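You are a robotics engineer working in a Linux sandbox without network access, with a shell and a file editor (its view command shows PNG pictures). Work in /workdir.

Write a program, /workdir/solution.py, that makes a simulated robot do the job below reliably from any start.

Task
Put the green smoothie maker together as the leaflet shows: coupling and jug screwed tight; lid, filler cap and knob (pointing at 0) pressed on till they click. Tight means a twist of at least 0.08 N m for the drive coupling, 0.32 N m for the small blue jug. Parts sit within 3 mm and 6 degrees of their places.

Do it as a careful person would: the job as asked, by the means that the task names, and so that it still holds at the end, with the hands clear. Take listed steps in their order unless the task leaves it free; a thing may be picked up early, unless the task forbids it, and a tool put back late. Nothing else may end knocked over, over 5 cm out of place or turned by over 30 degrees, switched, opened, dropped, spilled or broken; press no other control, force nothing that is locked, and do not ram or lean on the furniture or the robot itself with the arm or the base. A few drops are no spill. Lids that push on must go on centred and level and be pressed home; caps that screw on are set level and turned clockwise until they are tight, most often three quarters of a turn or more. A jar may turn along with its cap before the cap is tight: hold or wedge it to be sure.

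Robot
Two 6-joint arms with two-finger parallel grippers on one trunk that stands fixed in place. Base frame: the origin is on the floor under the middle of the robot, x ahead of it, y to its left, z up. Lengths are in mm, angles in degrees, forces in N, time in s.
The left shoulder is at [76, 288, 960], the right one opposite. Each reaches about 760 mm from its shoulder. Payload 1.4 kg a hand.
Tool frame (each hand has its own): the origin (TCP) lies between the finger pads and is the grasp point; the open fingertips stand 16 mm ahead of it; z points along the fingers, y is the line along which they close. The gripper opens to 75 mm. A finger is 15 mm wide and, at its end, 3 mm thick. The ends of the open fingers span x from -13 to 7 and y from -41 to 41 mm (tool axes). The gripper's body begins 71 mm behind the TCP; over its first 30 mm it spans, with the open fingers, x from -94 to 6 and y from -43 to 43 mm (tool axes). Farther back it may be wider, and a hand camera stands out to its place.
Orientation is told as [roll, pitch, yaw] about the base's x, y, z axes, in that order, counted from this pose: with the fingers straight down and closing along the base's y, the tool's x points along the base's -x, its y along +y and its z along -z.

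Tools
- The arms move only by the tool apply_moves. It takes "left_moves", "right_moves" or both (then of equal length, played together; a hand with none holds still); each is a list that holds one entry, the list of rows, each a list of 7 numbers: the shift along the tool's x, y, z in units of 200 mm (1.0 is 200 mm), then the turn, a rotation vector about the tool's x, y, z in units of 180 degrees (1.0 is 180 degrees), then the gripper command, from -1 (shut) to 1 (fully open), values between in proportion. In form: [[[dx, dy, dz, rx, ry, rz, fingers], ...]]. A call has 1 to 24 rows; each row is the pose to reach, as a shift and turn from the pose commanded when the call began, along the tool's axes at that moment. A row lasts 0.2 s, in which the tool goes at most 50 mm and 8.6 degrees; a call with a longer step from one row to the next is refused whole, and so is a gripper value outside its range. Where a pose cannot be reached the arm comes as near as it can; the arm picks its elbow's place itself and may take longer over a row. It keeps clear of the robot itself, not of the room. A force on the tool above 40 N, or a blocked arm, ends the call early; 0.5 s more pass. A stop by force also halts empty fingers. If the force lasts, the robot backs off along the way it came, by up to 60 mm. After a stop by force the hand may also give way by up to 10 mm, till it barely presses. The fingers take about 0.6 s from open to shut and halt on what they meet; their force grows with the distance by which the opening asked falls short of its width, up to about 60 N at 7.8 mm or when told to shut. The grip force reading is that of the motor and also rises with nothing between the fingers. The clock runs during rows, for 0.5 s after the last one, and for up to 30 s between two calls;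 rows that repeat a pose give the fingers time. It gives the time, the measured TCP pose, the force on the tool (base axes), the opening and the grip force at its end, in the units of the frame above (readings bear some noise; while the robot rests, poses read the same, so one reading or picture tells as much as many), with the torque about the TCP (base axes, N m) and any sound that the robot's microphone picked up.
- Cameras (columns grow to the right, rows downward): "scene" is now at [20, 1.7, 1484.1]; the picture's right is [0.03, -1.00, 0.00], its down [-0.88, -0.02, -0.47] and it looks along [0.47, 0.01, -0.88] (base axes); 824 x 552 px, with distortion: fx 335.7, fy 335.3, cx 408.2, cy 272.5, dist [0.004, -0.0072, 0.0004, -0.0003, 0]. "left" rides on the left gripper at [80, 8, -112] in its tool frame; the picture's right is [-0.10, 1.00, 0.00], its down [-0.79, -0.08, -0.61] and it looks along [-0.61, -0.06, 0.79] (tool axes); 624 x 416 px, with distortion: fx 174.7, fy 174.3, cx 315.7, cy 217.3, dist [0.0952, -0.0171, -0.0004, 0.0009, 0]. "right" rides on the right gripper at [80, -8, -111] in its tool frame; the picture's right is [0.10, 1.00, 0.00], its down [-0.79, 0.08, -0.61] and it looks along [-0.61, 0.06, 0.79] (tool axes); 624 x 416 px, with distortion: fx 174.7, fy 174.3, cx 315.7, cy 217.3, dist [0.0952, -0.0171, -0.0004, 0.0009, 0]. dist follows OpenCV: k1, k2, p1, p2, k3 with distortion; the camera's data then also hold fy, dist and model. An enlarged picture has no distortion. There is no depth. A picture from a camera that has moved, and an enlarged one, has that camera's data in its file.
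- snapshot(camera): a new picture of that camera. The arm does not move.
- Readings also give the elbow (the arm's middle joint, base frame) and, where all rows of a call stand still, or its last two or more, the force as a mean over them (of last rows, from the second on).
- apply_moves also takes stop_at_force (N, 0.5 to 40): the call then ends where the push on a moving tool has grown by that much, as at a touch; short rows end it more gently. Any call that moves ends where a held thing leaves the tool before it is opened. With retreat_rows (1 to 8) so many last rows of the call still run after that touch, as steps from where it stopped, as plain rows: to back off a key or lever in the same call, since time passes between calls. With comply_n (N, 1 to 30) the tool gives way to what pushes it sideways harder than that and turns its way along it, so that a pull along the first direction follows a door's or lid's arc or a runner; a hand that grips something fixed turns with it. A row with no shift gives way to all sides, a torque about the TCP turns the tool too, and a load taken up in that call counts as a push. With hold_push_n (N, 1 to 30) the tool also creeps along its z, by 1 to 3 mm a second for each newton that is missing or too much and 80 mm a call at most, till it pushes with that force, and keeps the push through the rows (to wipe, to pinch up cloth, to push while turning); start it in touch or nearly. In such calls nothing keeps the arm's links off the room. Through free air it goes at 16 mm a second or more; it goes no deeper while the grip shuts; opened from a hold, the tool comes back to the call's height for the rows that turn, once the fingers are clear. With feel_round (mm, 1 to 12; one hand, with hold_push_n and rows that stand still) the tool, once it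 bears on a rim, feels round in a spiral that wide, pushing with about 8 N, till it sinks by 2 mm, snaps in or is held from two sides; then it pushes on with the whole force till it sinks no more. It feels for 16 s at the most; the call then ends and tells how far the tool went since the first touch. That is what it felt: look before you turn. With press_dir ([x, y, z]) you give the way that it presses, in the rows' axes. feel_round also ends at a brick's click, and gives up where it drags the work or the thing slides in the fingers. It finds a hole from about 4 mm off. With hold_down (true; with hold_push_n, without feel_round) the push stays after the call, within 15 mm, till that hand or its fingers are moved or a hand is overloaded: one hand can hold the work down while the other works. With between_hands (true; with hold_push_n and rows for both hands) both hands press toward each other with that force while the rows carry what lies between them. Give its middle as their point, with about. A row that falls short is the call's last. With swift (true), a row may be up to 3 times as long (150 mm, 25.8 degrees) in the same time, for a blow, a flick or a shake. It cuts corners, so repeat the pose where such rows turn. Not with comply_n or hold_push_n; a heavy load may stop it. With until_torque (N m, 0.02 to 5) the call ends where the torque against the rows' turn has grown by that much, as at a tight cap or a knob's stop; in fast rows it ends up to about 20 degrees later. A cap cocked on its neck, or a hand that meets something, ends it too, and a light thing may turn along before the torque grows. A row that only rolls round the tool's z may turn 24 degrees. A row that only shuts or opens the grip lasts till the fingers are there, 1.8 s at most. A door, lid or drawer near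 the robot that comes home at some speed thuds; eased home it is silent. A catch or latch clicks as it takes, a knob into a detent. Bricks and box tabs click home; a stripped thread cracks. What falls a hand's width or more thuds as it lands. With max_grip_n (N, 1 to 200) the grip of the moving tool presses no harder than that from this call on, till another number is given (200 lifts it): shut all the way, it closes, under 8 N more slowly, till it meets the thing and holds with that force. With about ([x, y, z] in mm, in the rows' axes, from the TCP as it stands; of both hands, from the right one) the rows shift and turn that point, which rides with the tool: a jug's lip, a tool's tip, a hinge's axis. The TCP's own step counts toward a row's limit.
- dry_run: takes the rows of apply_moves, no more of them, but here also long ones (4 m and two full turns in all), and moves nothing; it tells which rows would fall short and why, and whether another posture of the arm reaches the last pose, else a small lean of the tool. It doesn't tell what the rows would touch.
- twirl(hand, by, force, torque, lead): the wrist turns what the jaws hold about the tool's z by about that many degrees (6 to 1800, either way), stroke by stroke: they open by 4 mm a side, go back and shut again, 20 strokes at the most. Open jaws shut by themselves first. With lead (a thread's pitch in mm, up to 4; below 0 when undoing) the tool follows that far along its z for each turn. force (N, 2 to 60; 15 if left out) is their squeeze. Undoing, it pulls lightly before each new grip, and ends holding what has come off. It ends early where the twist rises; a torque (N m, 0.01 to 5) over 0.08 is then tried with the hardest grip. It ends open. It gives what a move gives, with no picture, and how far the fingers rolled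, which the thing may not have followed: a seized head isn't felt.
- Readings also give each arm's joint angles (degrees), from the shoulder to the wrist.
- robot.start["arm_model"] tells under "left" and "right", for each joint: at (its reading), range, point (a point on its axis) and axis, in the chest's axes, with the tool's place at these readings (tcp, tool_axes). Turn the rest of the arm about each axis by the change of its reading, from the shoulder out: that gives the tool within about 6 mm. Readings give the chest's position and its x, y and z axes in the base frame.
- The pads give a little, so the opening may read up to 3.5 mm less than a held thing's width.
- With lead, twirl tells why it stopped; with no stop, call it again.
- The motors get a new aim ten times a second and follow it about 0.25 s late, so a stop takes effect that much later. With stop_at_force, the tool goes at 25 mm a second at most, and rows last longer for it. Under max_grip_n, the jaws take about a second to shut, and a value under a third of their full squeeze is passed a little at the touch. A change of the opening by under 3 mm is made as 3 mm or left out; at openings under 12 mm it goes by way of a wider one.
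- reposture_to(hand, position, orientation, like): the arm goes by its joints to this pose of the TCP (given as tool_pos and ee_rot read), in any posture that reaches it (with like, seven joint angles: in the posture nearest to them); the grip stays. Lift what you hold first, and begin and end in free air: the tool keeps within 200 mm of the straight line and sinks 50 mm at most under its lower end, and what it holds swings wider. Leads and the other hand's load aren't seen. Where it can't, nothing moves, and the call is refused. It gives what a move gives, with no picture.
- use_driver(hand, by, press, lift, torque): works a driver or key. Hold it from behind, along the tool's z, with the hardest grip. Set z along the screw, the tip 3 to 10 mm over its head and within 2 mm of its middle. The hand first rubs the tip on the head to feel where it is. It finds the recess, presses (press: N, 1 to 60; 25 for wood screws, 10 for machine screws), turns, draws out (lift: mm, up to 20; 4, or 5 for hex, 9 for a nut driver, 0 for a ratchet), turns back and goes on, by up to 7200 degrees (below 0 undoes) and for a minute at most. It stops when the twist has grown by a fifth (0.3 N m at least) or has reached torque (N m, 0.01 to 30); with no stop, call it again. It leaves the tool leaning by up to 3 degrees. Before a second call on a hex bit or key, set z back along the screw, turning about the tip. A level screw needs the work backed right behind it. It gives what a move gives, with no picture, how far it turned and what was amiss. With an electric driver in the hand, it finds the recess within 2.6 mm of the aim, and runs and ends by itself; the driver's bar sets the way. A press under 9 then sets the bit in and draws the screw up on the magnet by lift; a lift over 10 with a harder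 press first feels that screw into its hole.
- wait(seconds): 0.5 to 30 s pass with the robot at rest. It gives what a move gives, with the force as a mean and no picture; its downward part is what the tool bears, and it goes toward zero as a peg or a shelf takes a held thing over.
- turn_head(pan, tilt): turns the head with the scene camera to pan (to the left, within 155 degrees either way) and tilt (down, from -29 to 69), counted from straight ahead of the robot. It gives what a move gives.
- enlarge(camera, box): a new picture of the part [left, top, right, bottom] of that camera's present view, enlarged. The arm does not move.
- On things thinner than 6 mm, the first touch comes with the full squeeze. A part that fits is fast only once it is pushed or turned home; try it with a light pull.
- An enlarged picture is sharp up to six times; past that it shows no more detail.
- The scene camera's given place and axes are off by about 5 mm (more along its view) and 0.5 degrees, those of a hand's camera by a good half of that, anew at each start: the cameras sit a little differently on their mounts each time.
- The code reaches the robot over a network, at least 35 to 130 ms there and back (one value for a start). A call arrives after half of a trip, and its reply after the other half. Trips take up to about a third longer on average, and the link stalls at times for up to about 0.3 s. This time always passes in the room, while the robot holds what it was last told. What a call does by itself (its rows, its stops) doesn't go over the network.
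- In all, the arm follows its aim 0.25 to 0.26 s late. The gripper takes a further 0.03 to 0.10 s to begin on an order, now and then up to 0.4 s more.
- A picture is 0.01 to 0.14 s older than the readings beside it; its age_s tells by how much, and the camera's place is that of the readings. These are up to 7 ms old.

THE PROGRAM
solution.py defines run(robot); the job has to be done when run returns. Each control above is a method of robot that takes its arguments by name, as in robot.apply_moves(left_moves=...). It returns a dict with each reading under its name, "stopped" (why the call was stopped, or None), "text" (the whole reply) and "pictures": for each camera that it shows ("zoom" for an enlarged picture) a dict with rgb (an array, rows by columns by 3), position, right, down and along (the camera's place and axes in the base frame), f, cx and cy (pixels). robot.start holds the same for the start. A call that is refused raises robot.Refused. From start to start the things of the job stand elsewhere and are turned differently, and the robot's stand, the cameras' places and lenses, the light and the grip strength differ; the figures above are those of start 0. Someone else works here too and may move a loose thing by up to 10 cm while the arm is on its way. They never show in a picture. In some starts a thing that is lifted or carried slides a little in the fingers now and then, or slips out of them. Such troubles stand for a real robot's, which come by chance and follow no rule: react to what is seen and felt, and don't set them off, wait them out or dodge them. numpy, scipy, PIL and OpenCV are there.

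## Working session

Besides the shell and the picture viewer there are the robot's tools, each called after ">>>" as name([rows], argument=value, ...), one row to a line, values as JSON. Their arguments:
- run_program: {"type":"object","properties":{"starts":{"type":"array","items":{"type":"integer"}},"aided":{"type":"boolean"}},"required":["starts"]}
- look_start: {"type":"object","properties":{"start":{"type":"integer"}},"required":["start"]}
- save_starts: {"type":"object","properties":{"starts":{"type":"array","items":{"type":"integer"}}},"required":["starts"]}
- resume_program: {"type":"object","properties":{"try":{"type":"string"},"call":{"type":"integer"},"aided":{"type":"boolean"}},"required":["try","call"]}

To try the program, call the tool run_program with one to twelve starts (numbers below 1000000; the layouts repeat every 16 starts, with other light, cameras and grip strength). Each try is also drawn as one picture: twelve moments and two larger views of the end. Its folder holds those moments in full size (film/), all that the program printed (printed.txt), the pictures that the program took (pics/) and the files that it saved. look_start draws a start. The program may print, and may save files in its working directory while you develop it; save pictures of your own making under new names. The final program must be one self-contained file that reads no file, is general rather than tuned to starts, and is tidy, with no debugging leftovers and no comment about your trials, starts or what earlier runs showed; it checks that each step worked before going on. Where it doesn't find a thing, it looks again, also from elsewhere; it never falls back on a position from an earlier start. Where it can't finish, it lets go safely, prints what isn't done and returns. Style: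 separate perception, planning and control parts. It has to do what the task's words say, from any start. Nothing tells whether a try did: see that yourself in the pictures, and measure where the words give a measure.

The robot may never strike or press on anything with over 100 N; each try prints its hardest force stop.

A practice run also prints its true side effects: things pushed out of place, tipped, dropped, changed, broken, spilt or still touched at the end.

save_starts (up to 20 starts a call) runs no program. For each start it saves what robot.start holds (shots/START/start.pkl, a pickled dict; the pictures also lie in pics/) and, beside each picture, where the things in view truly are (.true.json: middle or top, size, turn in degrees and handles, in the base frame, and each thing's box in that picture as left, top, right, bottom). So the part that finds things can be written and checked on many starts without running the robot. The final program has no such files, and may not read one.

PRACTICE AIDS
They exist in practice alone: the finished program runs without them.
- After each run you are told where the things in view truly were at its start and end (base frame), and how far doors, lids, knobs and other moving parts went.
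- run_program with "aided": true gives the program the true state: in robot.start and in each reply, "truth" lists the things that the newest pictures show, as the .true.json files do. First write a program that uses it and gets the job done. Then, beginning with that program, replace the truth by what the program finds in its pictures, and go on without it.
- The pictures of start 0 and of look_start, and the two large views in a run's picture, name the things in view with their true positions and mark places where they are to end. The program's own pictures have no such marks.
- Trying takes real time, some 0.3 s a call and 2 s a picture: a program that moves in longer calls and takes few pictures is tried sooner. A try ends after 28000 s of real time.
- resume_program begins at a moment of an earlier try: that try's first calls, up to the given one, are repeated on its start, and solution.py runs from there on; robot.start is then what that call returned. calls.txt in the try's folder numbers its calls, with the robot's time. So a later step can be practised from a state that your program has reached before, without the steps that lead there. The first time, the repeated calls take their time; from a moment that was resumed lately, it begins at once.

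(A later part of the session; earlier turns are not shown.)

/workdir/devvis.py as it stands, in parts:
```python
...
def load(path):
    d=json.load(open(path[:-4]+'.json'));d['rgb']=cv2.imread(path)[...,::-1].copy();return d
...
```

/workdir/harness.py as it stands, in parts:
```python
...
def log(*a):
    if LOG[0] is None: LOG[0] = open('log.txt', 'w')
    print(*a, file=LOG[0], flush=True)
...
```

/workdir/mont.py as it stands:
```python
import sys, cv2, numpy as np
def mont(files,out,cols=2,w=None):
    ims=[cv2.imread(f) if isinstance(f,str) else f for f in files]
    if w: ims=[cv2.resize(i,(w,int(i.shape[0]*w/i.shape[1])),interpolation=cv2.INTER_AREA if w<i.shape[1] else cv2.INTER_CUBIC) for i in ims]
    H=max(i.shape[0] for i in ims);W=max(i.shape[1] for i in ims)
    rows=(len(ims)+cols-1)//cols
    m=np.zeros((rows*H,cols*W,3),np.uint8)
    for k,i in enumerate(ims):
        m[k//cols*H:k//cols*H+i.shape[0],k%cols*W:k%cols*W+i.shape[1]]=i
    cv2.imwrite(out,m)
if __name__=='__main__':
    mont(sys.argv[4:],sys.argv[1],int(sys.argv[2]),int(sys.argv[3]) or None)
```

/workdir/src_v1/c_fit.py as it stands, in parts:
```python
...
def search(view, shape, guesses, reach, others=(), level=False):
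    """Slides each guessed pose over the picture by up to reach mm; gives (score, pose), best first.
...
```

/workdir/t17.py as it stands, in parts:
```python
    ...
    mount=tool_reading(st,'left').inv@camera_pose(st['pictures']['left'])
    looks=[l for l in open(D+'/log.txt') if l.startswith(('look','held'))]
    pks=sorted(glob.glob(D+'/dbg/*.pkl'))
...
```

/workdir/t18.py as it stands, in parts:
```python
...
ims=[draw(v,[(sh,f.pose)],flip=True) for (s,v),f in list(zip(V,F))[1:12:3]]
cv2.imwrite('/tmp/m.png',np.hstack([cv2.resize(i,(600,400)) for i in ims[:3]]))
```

>>> run_program(starts=[10,12,5,15,7,8,9], aided=true)

```text
start 10: the program ran to its end; ended at 164 s after 126 calls; force stops 0; side effects: none; picture: runs/016_start10/film.png
truly, at the start (base frame, mm): green motor base middle [505.0, -4.0, 792.0], turned -85.0 degrees; jug foot middle [559.0, 310.0, 760.0], turned -172.0 degrees; sealing ring middle [528.0, 180.0, 754.0], turned -90.0 degrees; speed knob middle [421.0, 314.0, 753.0], turned -131.0 degrees; drive coupling middle [433.0, 180.0, 750.0], turned -90.0 degrees; small blue jug middle [568.0, -336.0, 819.0], turned 93.0 degrees; small black lid middle [472.0, -205.0, 759.0], turned -87.0 degrees; yellow filler cap middle [454.0, -369.0, 758.0], turned -87.0 degrees; baking tray middle [488.0, 240.0, 746.0], turned -90.0 degrees; baking tray middle [520.0, -281.0, 746.0], turned -87.0 degrees
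truly, at the end (base frame, mm): green motor base middle [468.0, -4.0, 792.0], turned -87.0 degrees; jug foot middle [504.0, -1.0, 848.0], turned 93.0 degrees; sealing ring middle [501.0, -2.0, 861.0], turned -101.0 degrees; speed knob middle [424.0, 315.0, 753.0], turned -132.0 degrees; drive coupling middle [435.0, 181.0, 750.0], turned -90.0 degrees; small blue jug middle [568.0, -336.0, 819.0], turned 93.0 degrees; small black lid middle [472.0, -205.0, 759.0], turned -87.0 degrees; yellow filler cap middle [454.0, -369.0, 758.0], turned -87.0 degrees; baking tray middle [492.0, 240.0, 746.0], turned -91.0 degrees; baking tray middle [520.0, -281.0, 746.0], turned -87.0 degrees
trouble the ring is not where it was
trouble the ring is not where it was

start 12: the program ran to its end; ended at 203 s after 140 calls; force stops 0; side effects: none; picture: runs/016_start12/film.png
truly, at the start (base frame, mm): green motor base middle [524.0, 15.0, 792.0], turned -92.0 degrees; jug foot middle [542.0, 353.0, 760.0], turned -120.0 degrees; sealing ring middle [525.0, 216.0, 754.0], turned -83.0 degrees; speed knob middle [421.0, 276.0, 753.0], turned 172.0 degrees; drive coupling middle [431.0, 204.0, 750.0], turned -83.0 degrees; small blue jug middle [561.0, -284.0, 819.0], turned 98.0 degrees; small black lid middle [453.0, -163.0, 759.0], turned -82.0 degrees; yellow filler cap middle [451.0, -328.0, 758.0], turned -82.0 degrees; baking tray middle [509.0, -234.0, 746.0], turned -82.0 degrees; baking tray middle [478.0, 270.0, 746.0], turned -83.0 degrees
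truly, at the end (base frame, mm): green motor base middle [562.0, 10.0, 792.0], turned -95.0 degrees; jug foot middle [597.0, 6.0, 848.0], turned -95.0 degrees; sealing ring middle [523.0, 214.0, 754.0], turned -90.0 degrees; speed knob middle [422.0, 274.0, 753.0], turned 172.0 degrees; drive coupling middle [431.0, 201.0, 750.0], turned -83.0 degrees; small blue jug middle [561.0, -284.0, 819.0], turned 98.0 degrees; small black lid middle [453.0, -163.0, 759.0], turned -82.0 degrees; yellow filler cap middle [451.0, -328.0, 758.0], turned -82.0 degrees; baking tray middle [478.0, 268.0, 746.0], turned -83.0 degrees; baking tray middle [509.0, -234.0, 746.0], turned -82.0 degrees
trouble the base is not where it was
trouble the foot is not where it was
trouble the foot is not where it was

start 5: the program ran to its end; ended at 172 s after 133 calls; force stops 0; side effects: none; picture: runs/016_start5/film.png
truly, at the start (base frame, mm): green motor base middle [481.0, -99.0, 792.0], turned -88.0 degrees; jug foot middle [617.0, 226.0, 760.0], turned 60.0 degrees; sealing ring middle [578.0, 80.0, 754.0], turned -90.0 degrees; speed knob middle [512.0, 155.0, 753.0], turned 109.0 degrees; drive coupling middle [483.0, 80.0, 750.0], turned -90.0 degrees; small blue jug middle [564.0, -461.0, 819.0], turned 92.0 degrees; small black lid middle [470.0, -330.0, 759.0], turned -88.0 degrees; yellow filler cap middle [450.0, -494.0, 758.0], turned -88.0 degrees; baking tray middle [517.0, -406.0, 746.0], turned -88.0 degrees
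truly, at the end (base frame, mm): green motor base middle [442.0, -100.0, 792.0], turned -87.0 degrees; jug foot middle [477.0, -97.0, 848.0], turned 94.0 degrees; sealing ring middle [580.0, 83.0, 754.0], turned -94.0 degrees; speed knob middle [512.0, 155.0, 753.0], turned 109.0 degrees; drive coupling middle [483.0, 80.0, 750.0], turned -90.0 degrees; small blue jug middle [564.0, -461.0, 819.0], turned 92.0 degrees; small black lid middle [470.0, -330.0, 759.0], turned -88.0 degrees; yellow filler cap middle [450.0, -494.0, 758.0], turned -88.0 degrees; baking tray middle [517.0, -406.0, 746.0], turned -88.0 degrees
trouble the foot is not where it was
trouble the foot is not where it was

start 15: the program ran to its end; ended at 150 s after 113 calls; force stops 0; side effects: none; picture: runs/016_start15/film.png
truly, at the start (base frame, mm): green motor base middle [418.0, -31.0, 792.0], turned -59.0 degrees; jug foot middle [290.0, 300.0, 760.0], turned 148.0 degrees; sealing ring middle [352.0, 182.0, 754.0], turned -45.0 degrees; speed knob middle [231.0, 175.0, 753.0], turned -96.0 degrees; drive coupling middle [285.0, 115.0, 750.0], turned -45.0 degrees; small blue jug middle [765.0, -201.0, 819.0], turned 116.0 degrees; small black lid middle [625.0, -121.0, 759.0], turned -64.0 degrees; baking tray middle [281.0, 197.0, 746.0], turned -45.0 degrees; leaflet middle [525.0, 404.0, 873.0], turned -45.0 degrees
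truly, at the end (base frame, mm): green motor base middle [418.0, -31.0, 792.0], turned -59.0 degrees; jug foot middle [447.0, -12.0, 848.0], turned 122.0 degrees; sealing ring middle [352.0, 182.0, 754.0], turned -42.0 degrees; speed knob middle [231.0, 176.0, 753.0], turned -96.0 degrees; drive coupling middle [286.0, 116.0, 750.0], turned -45.0 degrees; small blue jug middle [765.0, -201.0, 819.0], turned 116.0 degrees; small black lid middle [625.0, -121.0, 759.0], turned -64.0 degrees; yellow filler cap middle [675.0, -278.0, 758.0], turned -64.0 degrees; leaflet middle [525.0, 404.0, 873.0], turned -45.0 degrees; baking tray middle [282.0, 198.0, 746.0], turned -45.0 degrees
trouble the foot is not where it was
trouble the foot is not where it was

start 7: the program crashed; ended at 189 s after 122 calls; force stops 0; side effects: none; picture: runs/016_start7/film.png
truly, at the start (base frame, mm): green motor base middle [528.0, -18.0, 792.0], turned -97.0 degrees; jug foot middle [542.0, 311.0, 760.0], turned 28.0 degrees; sealing ring middle [574.0, 174.0, 754.0], turned -88.0 degrees; speed knob middle [438.0, 225.0, 753.0], turned 137.0 degrees; drive coupling middle [479.0, 171.0, 750.0], turned -88.0 degrees; small blue jug middle [570.0, -326.0, 819.0], turned 91.0 degrees; small black lid middle [477.0, -194.0, 759.0], turned -89.0 degrees; yellow filler cap middle [455.0, -357.0, 758.0], turned -89.0 degrees; baking tray middle [533.0, 232.0, 746.0], turned -88.0 degrees; baking tray middle [524.0, -271.0, 746.0], turned -89.0 degrees
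truly, at the end (base frame, mm): green motor base middle [472.0, 6.0, 792.0], turned -71.0 degrees; jug foot middle [543.0, 318.0, 760.0], turned 28.0 degrees; sealing ring middle [574.0, 182.0, 754.0], turned -89.0 degrees; speed knob middle [438.0, 233.0, 753.0], turned 137.0 degrees; drive coupling middle [506.0, 18.0, 839.0], turned -10.0 degrees; small blue jug middle [570.0, -326.0, 819.0], turned 91.0 degrees; small black lid middle [477.0, -194.0, 759.0], turned -89.0 degrees; yellow filler cap middle [455.0, -357.0, 758.0], turned -89.0 degrees; baking tray middle [533.0, 245.0, 746.0], turned -89.0 degrees; leaflet middle [864.0, 118.0, 873.0], turned -100.0 degrees; baking tray middle [524.0, -271.0, 746.0], turned -89.0 degrees
trouble the base is not where it was
trouble the coupling is not where it was
Traceback (most recent call last):
  File "solution.py", line 1501, in run
    try: step(); break
         ~~~~^^
  File "solution.py", line 1497, in <lambda>
    steps = dict(knob=[prepare, knob], coupling=[prepare, lambda: screw(L, 'coupling', 2, 640)],
                                                                  ~~~~~^^^^^^^^^^^^^^^^^^^^^^^
  File "solution.py", line 1485, in screw
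    else: g, a = H.planner.stroke(name, S, -120); H.grip(name, g)
                                                  ~~~~~~^^^^^^^^^
  File "solution.py", line 1249, in grip
    self.home = self.inspect(name)
                ~~~~~~~~~~~~^^^^^^
  File "solution.py", line 1187, in inspect
    return self.scene.inspect(self.arm, name, **options)
           ~~~~~~~~~~~~~~~~~~^^^^^^^^^^^^^^^^^^^^^^^^^^^
  File "solution.py", line 714, in inspect
    raise Trouble(f"the {name} is not where it was")
<run_path>.Trouble: the coupling is not where it was

During handling of the above exception, another exception occurred:

Traceback (most recent call last):
  File "solution.py", line 1503, in run
    print('trouble', e); log('TROUBLE', e); L.put_back(); R.put_back(); look_truth(rb, S, L, R)
                                                                        ~~~~~~~~~~^^^^^^^^^^^^^
  File "solution.py", line 1449, in look_truth
    L.park(); R.park(); rb.turn_head(pan=0, tilt=57); rb.snapshot(camera='scene')
    ~~~~~~^^
  File "solution.py", line 1212, in park
    self.travel(pose)
    ~~~~~~~~~~~^^^^^^
  File "solution.py", line 1207, in travel
    self.move(*self.planner.route(self.arm.pose, pose, spheres, self.scene.around()), pose)
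    ~~~~~~~~~^^^^^^^^^^^^^^^^^^^^^^^^^^^^^^^^^^^^^^^^^^^^^^^^^^^^^^^^^^^^^^^^^^^^^^^^^^^^^^
  File "solution.py", line 1193, in move
    raise Trouble(self.arm.stopped.split(";")[0])
<run_path>.Trouble: stopped in row 7 (left hand): the held thing left the tool

start 8: the program ran to its end; ended at 172 s after 134 calls; force stops 0; side effects: none; picture: runs/016_start8/film.png
truly, at the start (base frame, mm): green motor base middle [542.0, 43.0, 792.0], turned -83.0 degrees; jug foot middle [578.0, 350.0, 760.0], turned -70.0 degrees; sealing ring middle [578.0, 230.0, 754.0], turned -90.0 degrees; speed knob middle [489.0, 318.0, 753.0], turned 73.0 degrees; drive coupling middle [483.0, 230.0, 750.0], turned -90.0 degrees; small blue jug middle [612.0, -314.0, 819.0], turned 82.0 degrees; small black lid middle [542.0, -168.0, 759.0], turned -98.0 degrees; yellow filler cap middle [494.0, -326.0, 758.0], turned -98.0 degrees; baking tray middle [575.0, -252.0, 746.0], turned -98.0 degrees; baking tray middle [538.0, 290.0, 746.0], turned -90.0 degrees
truly, at the end (base frame, mm): green motor base middle [474.0, 49.0, 792.0], turned -78.0 degrees; jug foot middle [578.0, 350.0, 760.0], turned -70.0 degrees; sealing ring middle [578.0, 230.0, 754.0], turned -90.0 degrees; speed knob middle [430.0, 28.0, 788.0], turned -72.0 degrees; drive coupling middle [483.0, 230.0, 750.0], turned -90.0 degrees; small blue jug middle [612.0, -314.0, 819.0], turned 82.0 degrees; small black lid middle [542.0, -168.0, 759.0], turned -98.0 degrees; yellow filler cap middle [494.0, -326.0, 758.0], turned -98.0 degrees; baking tray middle [538.0, 290.0, 746.0], turned -90.0 degrees
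trouble the base is not where it was
trouble the knob is not where it was

start 9: the program ran to its end; ended at 105 s after 57 calls; force stops 0; side effects: none; picture: runs/016_start9/film.png
truly, at the start (base frame, mm): green motor base middle [582.0, -69.0, 792.0], turned 95.0 degrees; jug foot middle [598.0, 254.0, 760.0], turned -40.0 degrees; sealing ring middle [552.0, 120.0, 754.0], turned -96.0 degrees; speed knob middle [455.0, 320.0, 753.0], turned -125.0 degrees; drive coupling middle [457.0, 130.0, 750.0], turned -96.0 degrees; small blue jug middle [617.0, -389.0, 819.0], turned 104.0 degrees; small black lid middle [497.0, -280.0, 759.0], turned -76.0 degrees; yellow filler cap middle [512.0, -444.0, 758.0], turned -76.0 degrees; baking tray middle [518.0, 184.0, 746.0], turned -96.0 degrees; baking tray middle [559.0, -345.0, 746.0], turned -76.0 degrees
truly, at the end (base frame, mm): green motor base middle [508.0, -71.0, 792.0], turned 97.0 degrees; jug foot middle [598.0, 254.0, 760.0], turned -40.0 degrees; sealing ring middle [552.0, 120.0, 754.0], turned -96.0 degrees; speed knob middle [455.0, 320.0, 753.0], turned -125.0 degrees; drive coupling middle [457.0, 130.0, 750.0], turned -96.0 degrees; small blue jug middle [617.0, -389.0, 819.0], turned 104.0 degrees; small black lid middle [497.0, -280.0, 759.0], turned -76.0 degrees; yellow filler cap middle [512.0, -444.0, 758.0], turned -76.0 degrees; baking tray middle [559.0, -345.0, 746.0], turned -76.0 degrees
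trouble the base is not where it was
trouble the knob and its seat are not both within reach
trouble the knob and its seat are not both within reach
```

```bash
cd /workdir; cat > fails.py <<'EOF'
import sys,glob,re,subprocess
run=sys.argv[1]; thr=float(sys.argv[2]) if len(sys.argv)>2 else .62; only=sys.argv[3] if len(sys.argv)>3 else ''; out=[]
for D in sorted(glob.glob(f'runs/{run}_start*')):
    L=[l for l in open(D+'/log.txt') if l.startswith(('look','held'))]; P=sorted(glob.glob(D+'/dbg/*.jpg'))
    for l,p in zip(L,P):
        q=float(re.search(r' q (\S+)',l).group(1))
        if q<thr and re.search(only,l.split()[1]): out.append(p); print(len(out),D.split('_')[1],p.split('/')[-1][:3],re.sub(r'\[ ','[',re.sub(r'\s+',' ',l))[:150])
subprocess.run(['python3','mont.py','/tmp/m.png','4','450']+out[:16])
EOF
python3 fails.py 016
```

```text
1 start10 043 look ring [491.7 4.7 867.3] yaw -105.0 tilt 4.4 q 0.51 294 moved [-5.1 3.3 6.3] true ring [501. -2. 849.] yaw -101.0 tilt 15 
2 start10 044 look ring [498.7 -5.6 850.4] yaw -104.5 tilt 2.4 q 0.46 154 moved [-6.7 -12.5 -11.4] true ring [501. -2. 849.] yaw -101.0 tilt 15 
3 start12 016 look base [500.1 19.4 762.8] yaw -161.6 tilt 0.1 q 0.29 297 moved [5.2 10.7 21.3] true base [597.4 6.9 740. ] yaw 175.0 tilt 0 
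4 start12 035 look foot [582.7 1.2 831.4] yaw -95.7 tilt 0.5 q 0.60 319 moved [-0.6 -3.8 -1.7] true foot [597. 6. 832.] yaw -95.0 tilt 0 
5 start12 042 look foot [583.1 3. 833.5] yaw -95.2 tilt 0.8 q 0.61 259 moved [0. 1.8 1.8] true foot [597. 6. 832.] yaw -95.0 tilt 0 
6 start15 040 look foot [443.6 -17.1 829.5] yaw 120.4 tilt 0.9 q 0.55 216 moved [4. -6.2 -1. ] true foot [447. -12. 832.] yaw 122.0 tilt 0 
7 start5 034 look foot [493.5 -111.5 833.8] yaw 94.1 tilt 0.9 q 0.59 229 moved [-1. 0. 0.8] true foot [477. -97. 832.] yaw 94.0 tilt 0 
8 start5 041 look foot [496.7 -117.9 849.1] yaw 88.2 tilt 0.9 q 0.37 196 moved [4.7 -8.5 1.2] true foot [477. -97. 832.] yaw 94.0 tilt 0 
9 start7 003 look base [564.4 -28.9 728. ] yaw 159.4 tilt 3.6 q 0.32 479 moved [4.3 -10.7 -12. ] true base [637.3 -31.7 740. ] yaw 174.0 tilt 0 
10 start7 004 look base [566.3 -18.8 753.3] yaw 179.6 tilt 1.9 q 0.23 674 moved [6.3 -0.6 13.3] true base [637.3 -31.7 740. ] yaw 174.0 tilt 0 
11 start7 041 look coupling [489.6 -34.9 827.4] yaw -53.7 tilt 0.3 q 0.59 60 moved [-0.7 -0.6 -6. ] true coupling [490. -36. 833.] yaw -49.0 tilt 0 
12 start8 027 look base [496.2 53.4 730.1] yaw -178.0 tilt 0.7 q 0.36 203 moved [0.7 -3.7 -9.9] true base [508.7 56.4 740. ] yaw -168.0 tilt 0 
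13 start8 045 look knob [422.2 31.5 777.2] yaw 131.7 tilt 6.0 q 0.51 91 moved [-4.1 -3.1 -26.1] true knob [430. 28. 772.] yaw 108.0 tilt 20 
14 start9 004 look base [545.4 -87. 748.8] yaw 8.9 tilt 3.1 q 0.30 671 moved [-14.1 -8.5 8.8] true base [620.7 -75.7 740. ] yaw 6.0 tilt 0 
15 start9 005 look base [581.5 -58.1 758.4] yaw -1.7 tilt 3.3 q 0.44 470 moved [22. 20.4 18.4] true base [620.7 -75.7 740. ] yaw 6.0 tilt 0 
```

View /tmp/m.png

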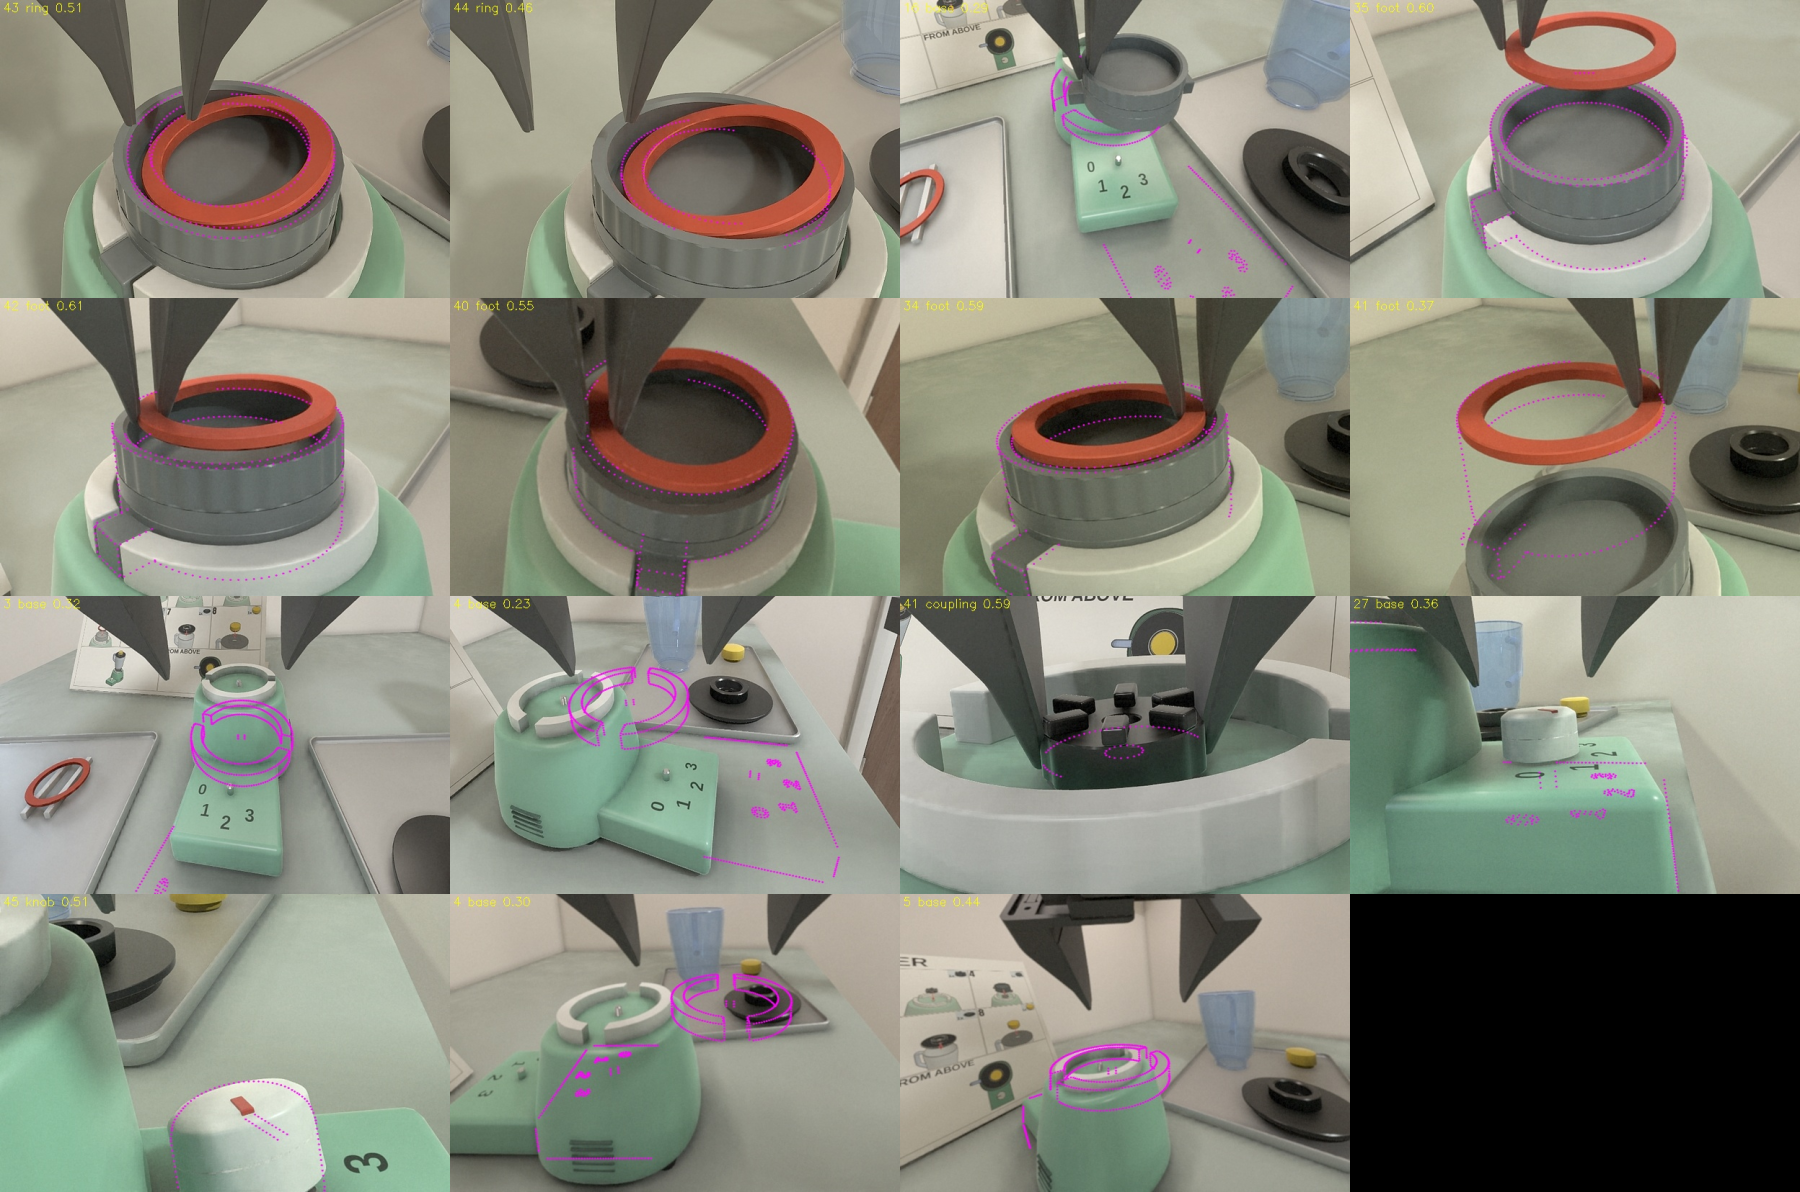

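```bash
cd /workdir; python3 - <<'EOF'
import pickle,numpy as np
np.set_printoptions(precision=1,suppress=True)
pk=pickle.load(open('runs/016_start12/dbg/035_foot.pkl','rb'))
print([(a,b) for a,b,c in pk['items']],[(a,b) for a,b,c in pk['others']])
EOF
cat > lg.sh <<'EOF'
#!/bin/bash
# lg.sh run pattern [width] : log from first match on
awk "/$2/{f=1} f" runs/$1/log.txt | sed -e 's/np.float64//g; s/np.int64//g; s/array//g; s/  */ /g; s/\[ /[/g; s/apply l rows/L/; s/apply r rows/R/' | cut -c1-${3:-170}
EOF
./lg.sh 016_start10 "^plan foot" 165 | grep -v "^ #" | sed -n '12,42p'
```

```text
[('foot', array([582.7,   1.2, 831.4]))] [(7.3, array([589. ,  22.9, 911.3])), ('base', array([583.8,   6.8, 730.5])), ('ring', array([580.5,  -1.3, 890.9]))]
gauge foot est [1.7 -1.9 18.5] yaw 0.0 tilt 0.0 | true [0.5 -0.9 17.8] .] yaw 93.0 tilt 1 lag [-0.2 0.8 -0.4 -0.2 0.4 0. ]
look base [497.5 -1. 740.7] yaw -177.5 tilt 0.4 q 0.91 242 moved [-0.9 -1.6 0.1] true base [503.5 -2.1 740. ] yaw -177.0 tilt 0
gauge foot est [-0.5 0.1 12.1] yaw -0.1 tilt 1.0 | true [-1.5 1.1 10.8] .] yaw 93.0 tilt 1 lag [-0.1 0.6 -0.4 -0.2 0.5 0.3]
look base [497.1 -1.5 740.2] yaw -177.5 tilt 0.4 q 0.90 233 moved [-0.4 -0.4 -0.4] true base [503.5 -2.1 740. ] yaw -177.0 tilt 0
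gauge foot est [1.2 0.7 11.5] yaw 0.2 tilt 1.0 | true [0.5 1.1 10.8] .] yaw 94.0 tilt 1 lag [-0.1 1. -0.4 -0.2 0.2 -0.1]
look base [496.5 -1.9 740.5] yaw -177.5 tilt 0.4 q 0.87 240 moved [-0.6 -0.5 0.3] true base [503.5 -2.1 740. ] yaw -177.0 tilt 0
gauge foot est [0.6 0.5 7. ] yaw 1.4 tilt 1.1 | true [-0.5 1.1 5.8] .] yaw 94.0 tilt 1 lag [0.1 0.7 -0.2 0.4 0.6 -0.7]
look base [497. -1.4 740.9] yaw -177.4 tilt 0.4 q 0.92 265 moved [0.5 0.6 0.4] true base [503.5 -2.1 740. ] yaw -177.0 tilt 0
look foot [497.2 -1. 832.6] yaw 93.2 tilt 0.3 q 0.76 288 moved [0.2 -0.6 -1.3] true foot [503. -2. 832.] yaw 94.0 tilt 0
examine foot [0. 0.8 -0.5] yaw -179.4 tilt 0.2
plan ring ((1.4482962723862858), ((-15), (20), 1), (161.84806091018373))
look ring [523.8 183.6 750.6] yaw -90.0 tilt 0.4 q 0.86 331 moved [-5.3 6.3 -1.4] true ring [531. 180. 752.] yaw -91.0 tilt 0
look ring [523.3 182.1 750.5] yaw -90.0 tilt 0.3 q 0.82 290 moved [-0.5 -1.5 -0.1] true ring [531. 180. 752.] yaw -91.0 tilt 0
reach ring [0.7 0.4 0.1]
look ring [527.6 180.5 751.2] yaw -90.0 tilt 1.9 q 0.77 258 moved [4.3 -1.6 0.6] true ring [535. 179. 751.] yaw -83.0 tilt 2
held ring [527.4 180.6 773.7] yaw -90.0 tilt 2.2 q 0.77 258 moved [0. 0. -0.] true ring [535. 179. 773.] yaw -83.0 tilt 2
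look foot [497.5 0.2 832. ] yaw 93.2 tilt 0.2 q 0.73 286 moved [0.3 1.2 -0.6] true foot [503. -2. 832.] yaw 94.0 tilt 0
held ring [497.7 -3. 890.1] yaw -105.0 tilt 0.4 q 0.73 256 moved [0.5 -0.5 -0.2] true ring [504. -5. 889.] yaw -98.0 tilt 1
look foot [496.6 -0.6 833.7] yaw 93.0 tilt 0.2 q 0.68 223 moved [-0.9 -0.7 1.7] true foot [503. -2. 832.] yaw 94.0 tilt 0
gauge ring est [-0.2 -0.8 17.8] yaw 0.1 tilt 0.7 | true [0. -1. 18.] ] yaw -98.0 tilt 1 lag [-0.1 -1.9 2.3 -1.6 0.4 0. ]
look foot [496.7 -0.3 833.3] yaw 93.2 tilt 0.3 q 0.75 264 moved [0.1 0.2 -0.4] true foot [503. -2. 832.] yaw 94.0 tilt 0
gauge ring est [7.3 -4.5 20.5] yaw -0.1 tilt 1.4 | true [7. -5. 20.] ] yaw -98.0 tilt 1 lag [0. 0. -0.4 0.3 0.3 0.3]
look foot [495.9 -0.9 832.5] yaw 93.0 tilt 0.4 q 0.71 238 moved [-0.8 -0.6 -0.8] true foot [503. -2. 832.] yaw 94.0 tilt 0
gauge ring est [1.1 -0.3 20.4] yaw 0.1 tilt 0.6 | true [1. 0. 20.] ] yaw -98.0 tilt 0 lag [0. 0.4 -0.2 0.1 0.2 0.3]
look foot [496.4 -0.1 832.5] yaw 93.1 tilt 0.4 q 0.69 217 moved [0.5 0.8 -0.1] true foot [503. -2. 832.] yaw 94.0 tilt 0
gauge ring est [-0.4 0.5 18.8] yaw -0.0 tilt 1.1 | true [-1. 0. 18.] ] yaw -98.0 tilt 1 lag [-0. 0.7 -0. -0.2 -0.3 0.1]
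look foot [496.5 -0.2 832.6] yaw 93.0 tilt 0.6 q 0.69 208 moved [0.1 -0.1 0.1] true foot [503. -2. 832.] yaw 94.0 tilt 0
gauge ring est [0.6 -0.3 14.1] yaw 0.0 tilt 0.7 | true [1. 0. 13.] ] yaw -98.0 tilt 1 lag [-0. 0.6 -0.2 0.2 -0.3 0.1]
look foot [495.9 -1.1 832.5] yaw 92.9 tilt 0.5 q 0.72 209 moved [-0.6 -0.9 -0.1] true foot [503. -2. 832.] yaw 94.0 tilt 0
gauge ring est [0.5 -0.2 13.8] yaw 0.0 tilt 1.0 | true [0. 0. 13.] ] yaw -98.0 tilt 1 lag [0. 0.6 -0.3 1. -0.4 0.1]
look foot [495.7 -0.9 833. ] yaw 93.0 tilt 0.3 q 0.68 216 moved [-0.1 0.2 0.5] true foot [503. -1. 832.] yaw 94.0 tilt 0
```

```bash
cd /workdir; ./lg.sh 016_start10 "^held ring .497" 165 | sed -n '1,9p'; ./lg.sh 016_start10 "^gauge ring est .0.5 -0.2 13.8" 165 | grep -v "^look foot"| head -24; grep -h "^gauge" runs/016*/log.txt | sed -e 's/  */ /g; s/\[ /[/g' | awk '{split($0,a,"lag"); print a[2]}' | tr -d '[]' | awk '{if ($3>1.2||$3<-1.2) print}' | head -20; grep -h "^cal" runs/016*/log.txt | sed -e 's/  */ /g; s/\[ /[/g' | awk 'NR%7==0'
```

```text
held ring [497.7 -3. 890.1] yaw -105.0 tilt 0.4 q 0.73 256 moved [0.5 -0.5 -0.2] true ring [504. -5. 889.] yaw -98.0 tilt 1
 #88 t112.3 L 3 p[509.2 17.6 889.6] F[2.8 -1.8 0.5] T[-0.02, 0.01, 0.03] w6.2/34 
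look foot [496.6 -0.6 833.7] yaw 93.0 tilt 0.2 q 0.68 223 moved [-0.9 -0.7 1.7] true foot [503. -2. 832.] yaw 94.0 tilt 0
gauge ring est [-0.2 -0.8 17.8] yaw 0.1 tilt 0.7 | true [0. -1. 18.] ] yaw -98.0 tilt 1 lag [-0.1 -1.9 2.3 -1.6 0.4 0. ]
 #90 t114.1 L 3 p[517.3 15.3 892.8] F[2.7 -2.2 1.1] T[-0.01, 0.02, 0.0] w6.2/34 
look foot [496.7 -0.3 833.3] yaw 93.2 tilt 0.3 q 0.75 264 moved [0.1 0.2 -0.4] true foot [503. -2. 832.] yaw 94.0 tilt 0
gauge ring est [7.3 -4.5 20.5] yaw -0.1 tilt 1.4 | true [7. -5. 20.] ] yaw -98.0 tilt 1 lag [0. 0. -0.4 0.3 0.3 0.3]
 #92 t116.1 L 3 p[510.2 17.8 891.2] F[-2.6 1.3 0.5] T[-0.01, 0.02, 0.02] w6.2/33 
look foot [495.9 -0.9 832.5] yaw 93.0 tilt 0.4 q 0.71 238 moved [-0.8 -0.6 -0.8] true foot [503. -2. 832.] yaw 94.0 tilt 0
 -0.1 -1.9 2.3 -1.6 0.4 0. 
 -0.2 1.9 -1.9 1.7 -0.1 -1.9
cal [-0.8 0.1 0.1 1.3 2. 3.8 -0.2 -0.1 0.1] [496.4 -0.4 741.6] yaw -177.4 tilt 0.0 [1.1 2.5 1.2 0.7 2.3 1. 1.5]
cal [-0. 0.6 -0. 4.2 0.6 -0.1 -0.1 -0.2 0.1] [494.9 8.8 741.5] yaw 173.4 tilt 0.0 [1.1 2.3 0.8 1.3 2.3 0.9 1.4]
cal [-0.3 -0.5 0.3 -4.3 -2.4 -1.4 0. -0. -0. ] [528.8 -108.8 740. ] yaw -179.5 tilt 0.0 [0.9 1.3]
cal [-0. -0.9 1.5 0.1 0.9 1.6 -0. 0.1 0. ] [560.1 -18.2 740. ] yaw 173.4 tilt 0.0 [1.2 0.9]
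cal [0. 0.2 -0.5 1.3 0.6 1.9 -0. 0.1 0.1] [488.4 -34.5 741.1] yaw 170.3 tilt 0.0 [2.1 2.9 0.7 2. 0.9 1.3 1.5 1.2 0.9]
cal [0. 0.1 0.1 2.2 1.4 -0.2 -0.2 -0.1 -0. ] [500.7 58.4 740.6] yaw -168.1 tilt 0.0 [1.5 2.1 1.3 0.7 2.2 0.7 0.6]
cal [-0.1 0.7 -1.8 -2.1 -1.3 -1.2 -0.1 -0.1 0. ] [634.7 -85.4 740. ] yaw 6.0 tilt 0.0 [1.3 2.1 0.9 0.6 1.1 1. 1.8]
```

```bash
cd /workdir; ./lg.sh 016_start10 "^held ring .497" 135 | grep -v "^look foot" | sed -n '14,34p'; for s in 10 12 5 15; do grep -h -A3 "^reach foot" runs/016_start$s/log.txt | grep -A2 max_grip| sed -e 's/  */ /g' | cut -c1-90 | grep "#"; grep -h -A5 "^reach foot" runs/016_start$s/log.txt | tail -2 | head -1 | cut -c1-70; done
```

```text
 #100 t122.9 L 3 p[509.1 18.5 884.6] F[-1.2 1.4 -0.7] T[-0.01, -0.01, -0.04] w6.2/33 
gauge ring est [0.1 0.1 13.5] yaw -0.1 tilt 1.3 | true [0. -1. 13.] ] yaw -98.0 tilt 1 lag [0. 0.6 -0.2 0.8 -0.5 0.1]
 #102 t124.8 L 3 p[509.5 19. 884.2] F[-2.1 1.1 0.2] T[0.06, 0.01, 0.01] w6.2/33 
gauge ring est [0.2 -0.1 13.2] yaw -0.2 tilt 1.3 | true [0. -1. 13.] ] yaw -98.0 tilt 1 lag [-0. 1.1 -0.2 0. -0.4 0.1]
 #104 t128.5 L 12 p[509.9 19.5 884.1] F[-2.8 2.4 1.2] T[-0.03, 0.0, 0.0] w6.2/33 
gauge ring est [0.1 0.1 13.4] yaw -0.1 tilt 1.6 | true [0. -1. 13.] ] yaw -98.0 tilt 1 lag [-0. 0.9 0.8 0.1 0.4 0.2]
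 #106 t132.2 L 12 p[510.1 19.4 884.5] F[2.5 -0.7 2.9] T[0.06, 0.02, -0.05] w6.2/33 
gauge ring est [0.2 0. 13.2] yaw 0.0 tilt 1.4 | true [0. -1. 13.] ] yaw -98.0 tilt 1 lag [0. 1. 0.6 0.8 -0.2 -0.2]
 #108 t135.9 L 12 p[507.1 17. 880.8] F[-1. 1.3 0.3] T[-0.03, 0.0, -0.04] w6.2/33 
gauge ring est [-1.8 -0.7 10.3] yaw 0.3 tilt 1.6 | true [-2. -1. 9.] ] yaw -98.0 tilt 3 lag [0.1 0.8 0.1 0.5 -0.4 -0.2]
 #110 t137.5 L 2 p[507.9 17.2 879.6] F[0. 0.2 2.5] T[-0.05, 0.01, -0.01] w6.2/33 
 #111 t138.3 L 1 p[508.1 18.3 880.3] F[0.7 0.1 0.7] T[-0.01, -0.05, -0.02] w6.4/33 
 #112 t139.3 L 1 p[507.8 16. 879.7] F[1.7 -1.4 0.4] T[-0.01, 0.0, -0.04] w14.3/0 
 #113 t140.2 L 2 p[508.2 14.7 899.5] F[-0.2 0. -0.5] T[-0.02, -0.03, -0.03] w14.4/0 
look ring [491.7 4.7 867.3] yaw -105.0 tilt 4.4 q 0.51 294 moved [-5.1 3.3 6.3] true ring [501. -2. 849.] yaw -101.0 tilt 15
TROUBLE the ring is not where it was
 #116 t146.9 L 24 p[236.4 427.4 1001.2] F[1.3 1.1 0.7] T[0.03, 0.01, 0.02] w14.4/0 
 #117 t147.7 L 1 p[236.2 427.4 1001.2] F[1.2 0.4 1. ] T[-0.01, 0.01, -0.01] w14.4/0 
 #118 t148.8 turn_ {'pan': 0, 'tilt': 57} 
plan ring ((1.4385374957662884), ((-35), (25), 1), (167.8870391109973))
 #120 t155.3 L 24 p[522.7 26. 896. ] F[-4. 2.4 0. ] T[0.01, 0.02, 0.02] w24.4/0 
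 #47 t70.8 apply {'max_grip_n': 200} l rows 1 p[576. 282.2 784.4] F[ 0.4 -0.2 1.5] T[0.06,
 #49 t72.2 apply l rows 3 p[573.3 282.3 804.1] F[ 0.2 0. -1.5] T[-0.02, -0.01, 0.01] w4.2/
held foot [552.3 315.3 763.5] yaw -178.2 tilt 1.1 q 0.73 297 moved [-0
 #45 t64.2 apply {'max_grip_n': 200} l rows 1 p[556.9 389.2 787.9] F[-1.6 0. 1.4] T[0.09, 
 #47 t65.6 apply l rows 3 p[555.6 389.1 809.5] F[ 0. -0.6 -0.7] T[-0.01, 0.02, -0.04] w4.2
 #70 t99.8 apply {'max_grip_n': 200} l rows 1 p[551.1 392.5 791.9] F[0.5 0.9 1.6] T[-0.01,
 #72 t101.2 apply l rows 3 p[546.5 390.3 811.9] F[-1. 0.1 -1.6] T[-0.04, -0.04, 0.01] w4.4
held foot [525.7 353.6 762.2] yaw -114.1 tilt 0.4 q 0.78 328 moved [-0
 #47 t60.8 apply {'max_grip_n': 200} l rows 1 p[642.5 251.9 771.3] F[-0.3 -0.1 0.6] T[-0.0
 #49 t62.5 apply l rows 3 p[639. 250.9 789.7] F[-0.7 0.2 -0.7] T[-0.01, 0.02, -0.03] w4.2/
held foot [640.8 210.3 758.1] yaw 59.2 tilt 1.3 q 0.69 311 moved [ 0.1
 #22 t40.1 apply {'max_grip_n': 200} l rows 1 p[300.4 332.2 782.4] F[ 0. 0.6 -0.2] T[0.0, 
 #24 t41.8 apply l rows 3 p[301.5 333.3 809.5] F[ 0.8 -0.5 -1.8] T[-0.03, -0.03, -0.02] w4
held foot [286.1 306.7 768.2] yaw 151.1 tilt 1.1 q 0.68 280 moved [-0.
```

```bash
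cd /workdir; ./lg.sh 016_start8 "^plan knob" 140 | grep -E "^(plan|stroke|examine|gauge|TROUBLE|reach)" | head -16; ./lg.sh 016_start7 "^plan coupling" 140 | grep -E "^(plan|stroke|examine|gauge|TROUBLE|reach|turn)|stopped" | head -24; python3 - <<'EOF'
import re
for l in open('/workdir/runs/016_start7/log.txt'):
    if 'until_torque' in l: print(re.sub(r'\s+',' ',l)[:150])
EOF
```

```text
plan knob ((1.5925412976681903), ((10), (25), 0), (136.14508936643188))
reach knob [-0.1 -0.7 0. ]
gauge knob est [-1.8 -0.5 17.4] yaw -0.6 tilt 0.6 | true [-3.8 0.2 18.5] yaw -118.0 tilt 1 lag [0.4 1.3 -0. -0.6 0.4 -0.4]
gauge knob est [-1.7 0.1 11.3] yaw 0.3 tilt 0.4 | true [-2.8 0.2 11.5] yaw -117.0 tilt 1 lag [0. 1. -0.3 -0.5 0.6 -0.2]
gauge knob est [0.7 0.5 7.8] yaw -0.6 tilt 0.2 | true [-1.8 1.2 8.5] yaw -117.0 tilt 1 lag [0. 0.8 -0.2 -0.5 0.4 0.2]
gauge knob est [-0.5 -0.2 8. ] yaw 0.5 tilt 0.5 | true [-1.8 -0.8 8.5] yaw -117.0 tilt 1 lag [0.1 1.2 -0.2 -0.6 -0. -0.3]
gauge knob est [1. 0.5 5.3] yaw 3.2 tilt 0.9 | true [-0.8 0.2 5.5] yaw -114.0 tilt 1 lag [0. 0.9 -0. 0.5 0.5 0.3]
examine knob [0.2 -0.3 1.2] yaw 137.9 tilt 1.9
stroke plan knob ((148.05175860235067), ((40), (60), 0), (-105.0))
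reach knob [0. -0.1 -0.1]
TROUBLE the base is not where it was
plan knob ((1.3599469429386781), ((-30), (50), 0), (102.83191261217235))
reach knob [0.2 -0.8 -0.3]
gauge knob est [1.3 0.3 19.5] yaw -0.7 tilt 0.7 | true [0.2 -0.8 19.5] yaw -130.0 tilt 1 lag [-0.2 1.9 -1.9 1.7 -0.1 -1.9]
gauge knob est [1.3 0.2 19.5] yaw -0.8 tilt 0.6 | true [0.2 -0.8 19.5] yaw -130.0 tilt 1 lag [0.1 2.8 -0.2 0.7 -0.8 -2.7]
gauge knob est [2.3 -1.1 14. ] yaw -0.5 tilt 1.1 | true [1.2 -1.8 13.5] yaw -130.0 tilt 1 lag [-0.1 3.1 -0.3 1.4 -0.8 -3.6]
plan coupling ((2.4992216017232223), ((-15), (30), 0), (131.66913247904722))
reach coupling [-0.7 0.1 0.9]
gauge coupling est [-1.7 0.2 13.7] yaw -0.4 tilt 0.3 | true [-3. 0.2 13.8] ] yaw -59.0 tilt 0 lag [0.3 -0.9 0.5 -0.5 0. 0.3]
gauge coupling est [1.5 -0.7 14.9] yaw -0.5 tilt 0.5 | true [0. -0.8 14.8] ] yaw -59.0 tilt 1 lag [0. 0.7 -0. -0.5 0.2 0.2]
gauge coupling est [0. -0.5 8.9] yaw -0.2 tilt 0.2 | true [-1. 0.2 9.8] ] yaw -58.0 tilt 0 lag [0. 0.6 -0. -0.4 -0.4 0. ]
gauge coupling est [-1.5 1.3 7.9] yaw -0.2 tilt 0.8 | true [-3. 1.2 7.8] ] yaw -58.0 tilt 1 lag [0.1 0.5 0.1 -0.3 0.2 0. ]
gauge coupling est [3.1 -3. 7.8] yaw -0.3 tilt 0.6 | true [2. -2.8 7.8] ] yaw -58.0 tilt 1 lag [0.1 0.6 0.3 -0.2 0.2 0.1]
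gauge coupling est [3. -1.9 7.2] yaw -0.7 tilt 0.5 | true [1. -1.8 7.8] ] yaw -58.0 tilt 1 lag [0. 0.8 0.5 0.4 0.2 0.2]
gauge coupling est [0.6 -0.2 6.9] yaw -0.2 tilt 0.7 | true [-1. 0.2 6.8] ] yaw -58.0 tilt 1 lag [0.1 0.6 1. -0.2 -0.5 0.1]
gauge coupling est [1.8 0.5 1.6] yaw -0.4 tilt 0.6 | true [0. 1.2 1.8] ] yaw -57.0 tilt 0 lag [-0. 0.5 0.2 0.4 -1.1 -0.4]
examine coupling [0. 2.4 0.3] yaw 16.0 tilt 0.2
stroke plan coupling ((170.0787072913074), ((20), (40), 0), (-120))
reach coupling [-0.5 2.8 0.2]
examine coupling [0. 2.7 0.4] yaw -104.9 tilt 0.3
stroke plan coupling ((167.47758579667598), ((20), (40), 0), (-120))
reach coupling [0.1 0.5 -0.4]
examine coupling [-0.1 2.6 0.2] yaw 136.0 tilt 0.1
stroke plan coupling ((166.0957915874556), ((20), (40), 0), (-120))
reach coupling [0.2 -0.6 -0.3]
TROUBLE the coupling is not where it was
 #122 t188.8 L 24 p[496.6 162.8 906.8] F[3. -0.5 -0.3] T[0.0, 0.0, 0.06] w0.0/0 stopped in row 7 (left hand): the held thing left the tool; 
 #77 t120.2 apply {'until_torque': 0.15} l rows 24 p[489.3 -35.9 853.2] F[-4.6 1.7 0.7] T[-0.04, -0.25, 0.06] w27.4/26 
 #93 t146.1 apply {'until_torque': 0.15} l rows 24 p[489.5 -34.2 854.5] F[-3.7 0.3 0.6] T[-0.09, -0.17, 0.04] w28.4/26 
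 #107 t168.5 apply {'until_torque': 0.15} l rows 24 p[489.4 -33.8 851.7] F[-0.8 -0.3 -0.3] T[0.05, 0.19, 0.06] w28.9/27 
```

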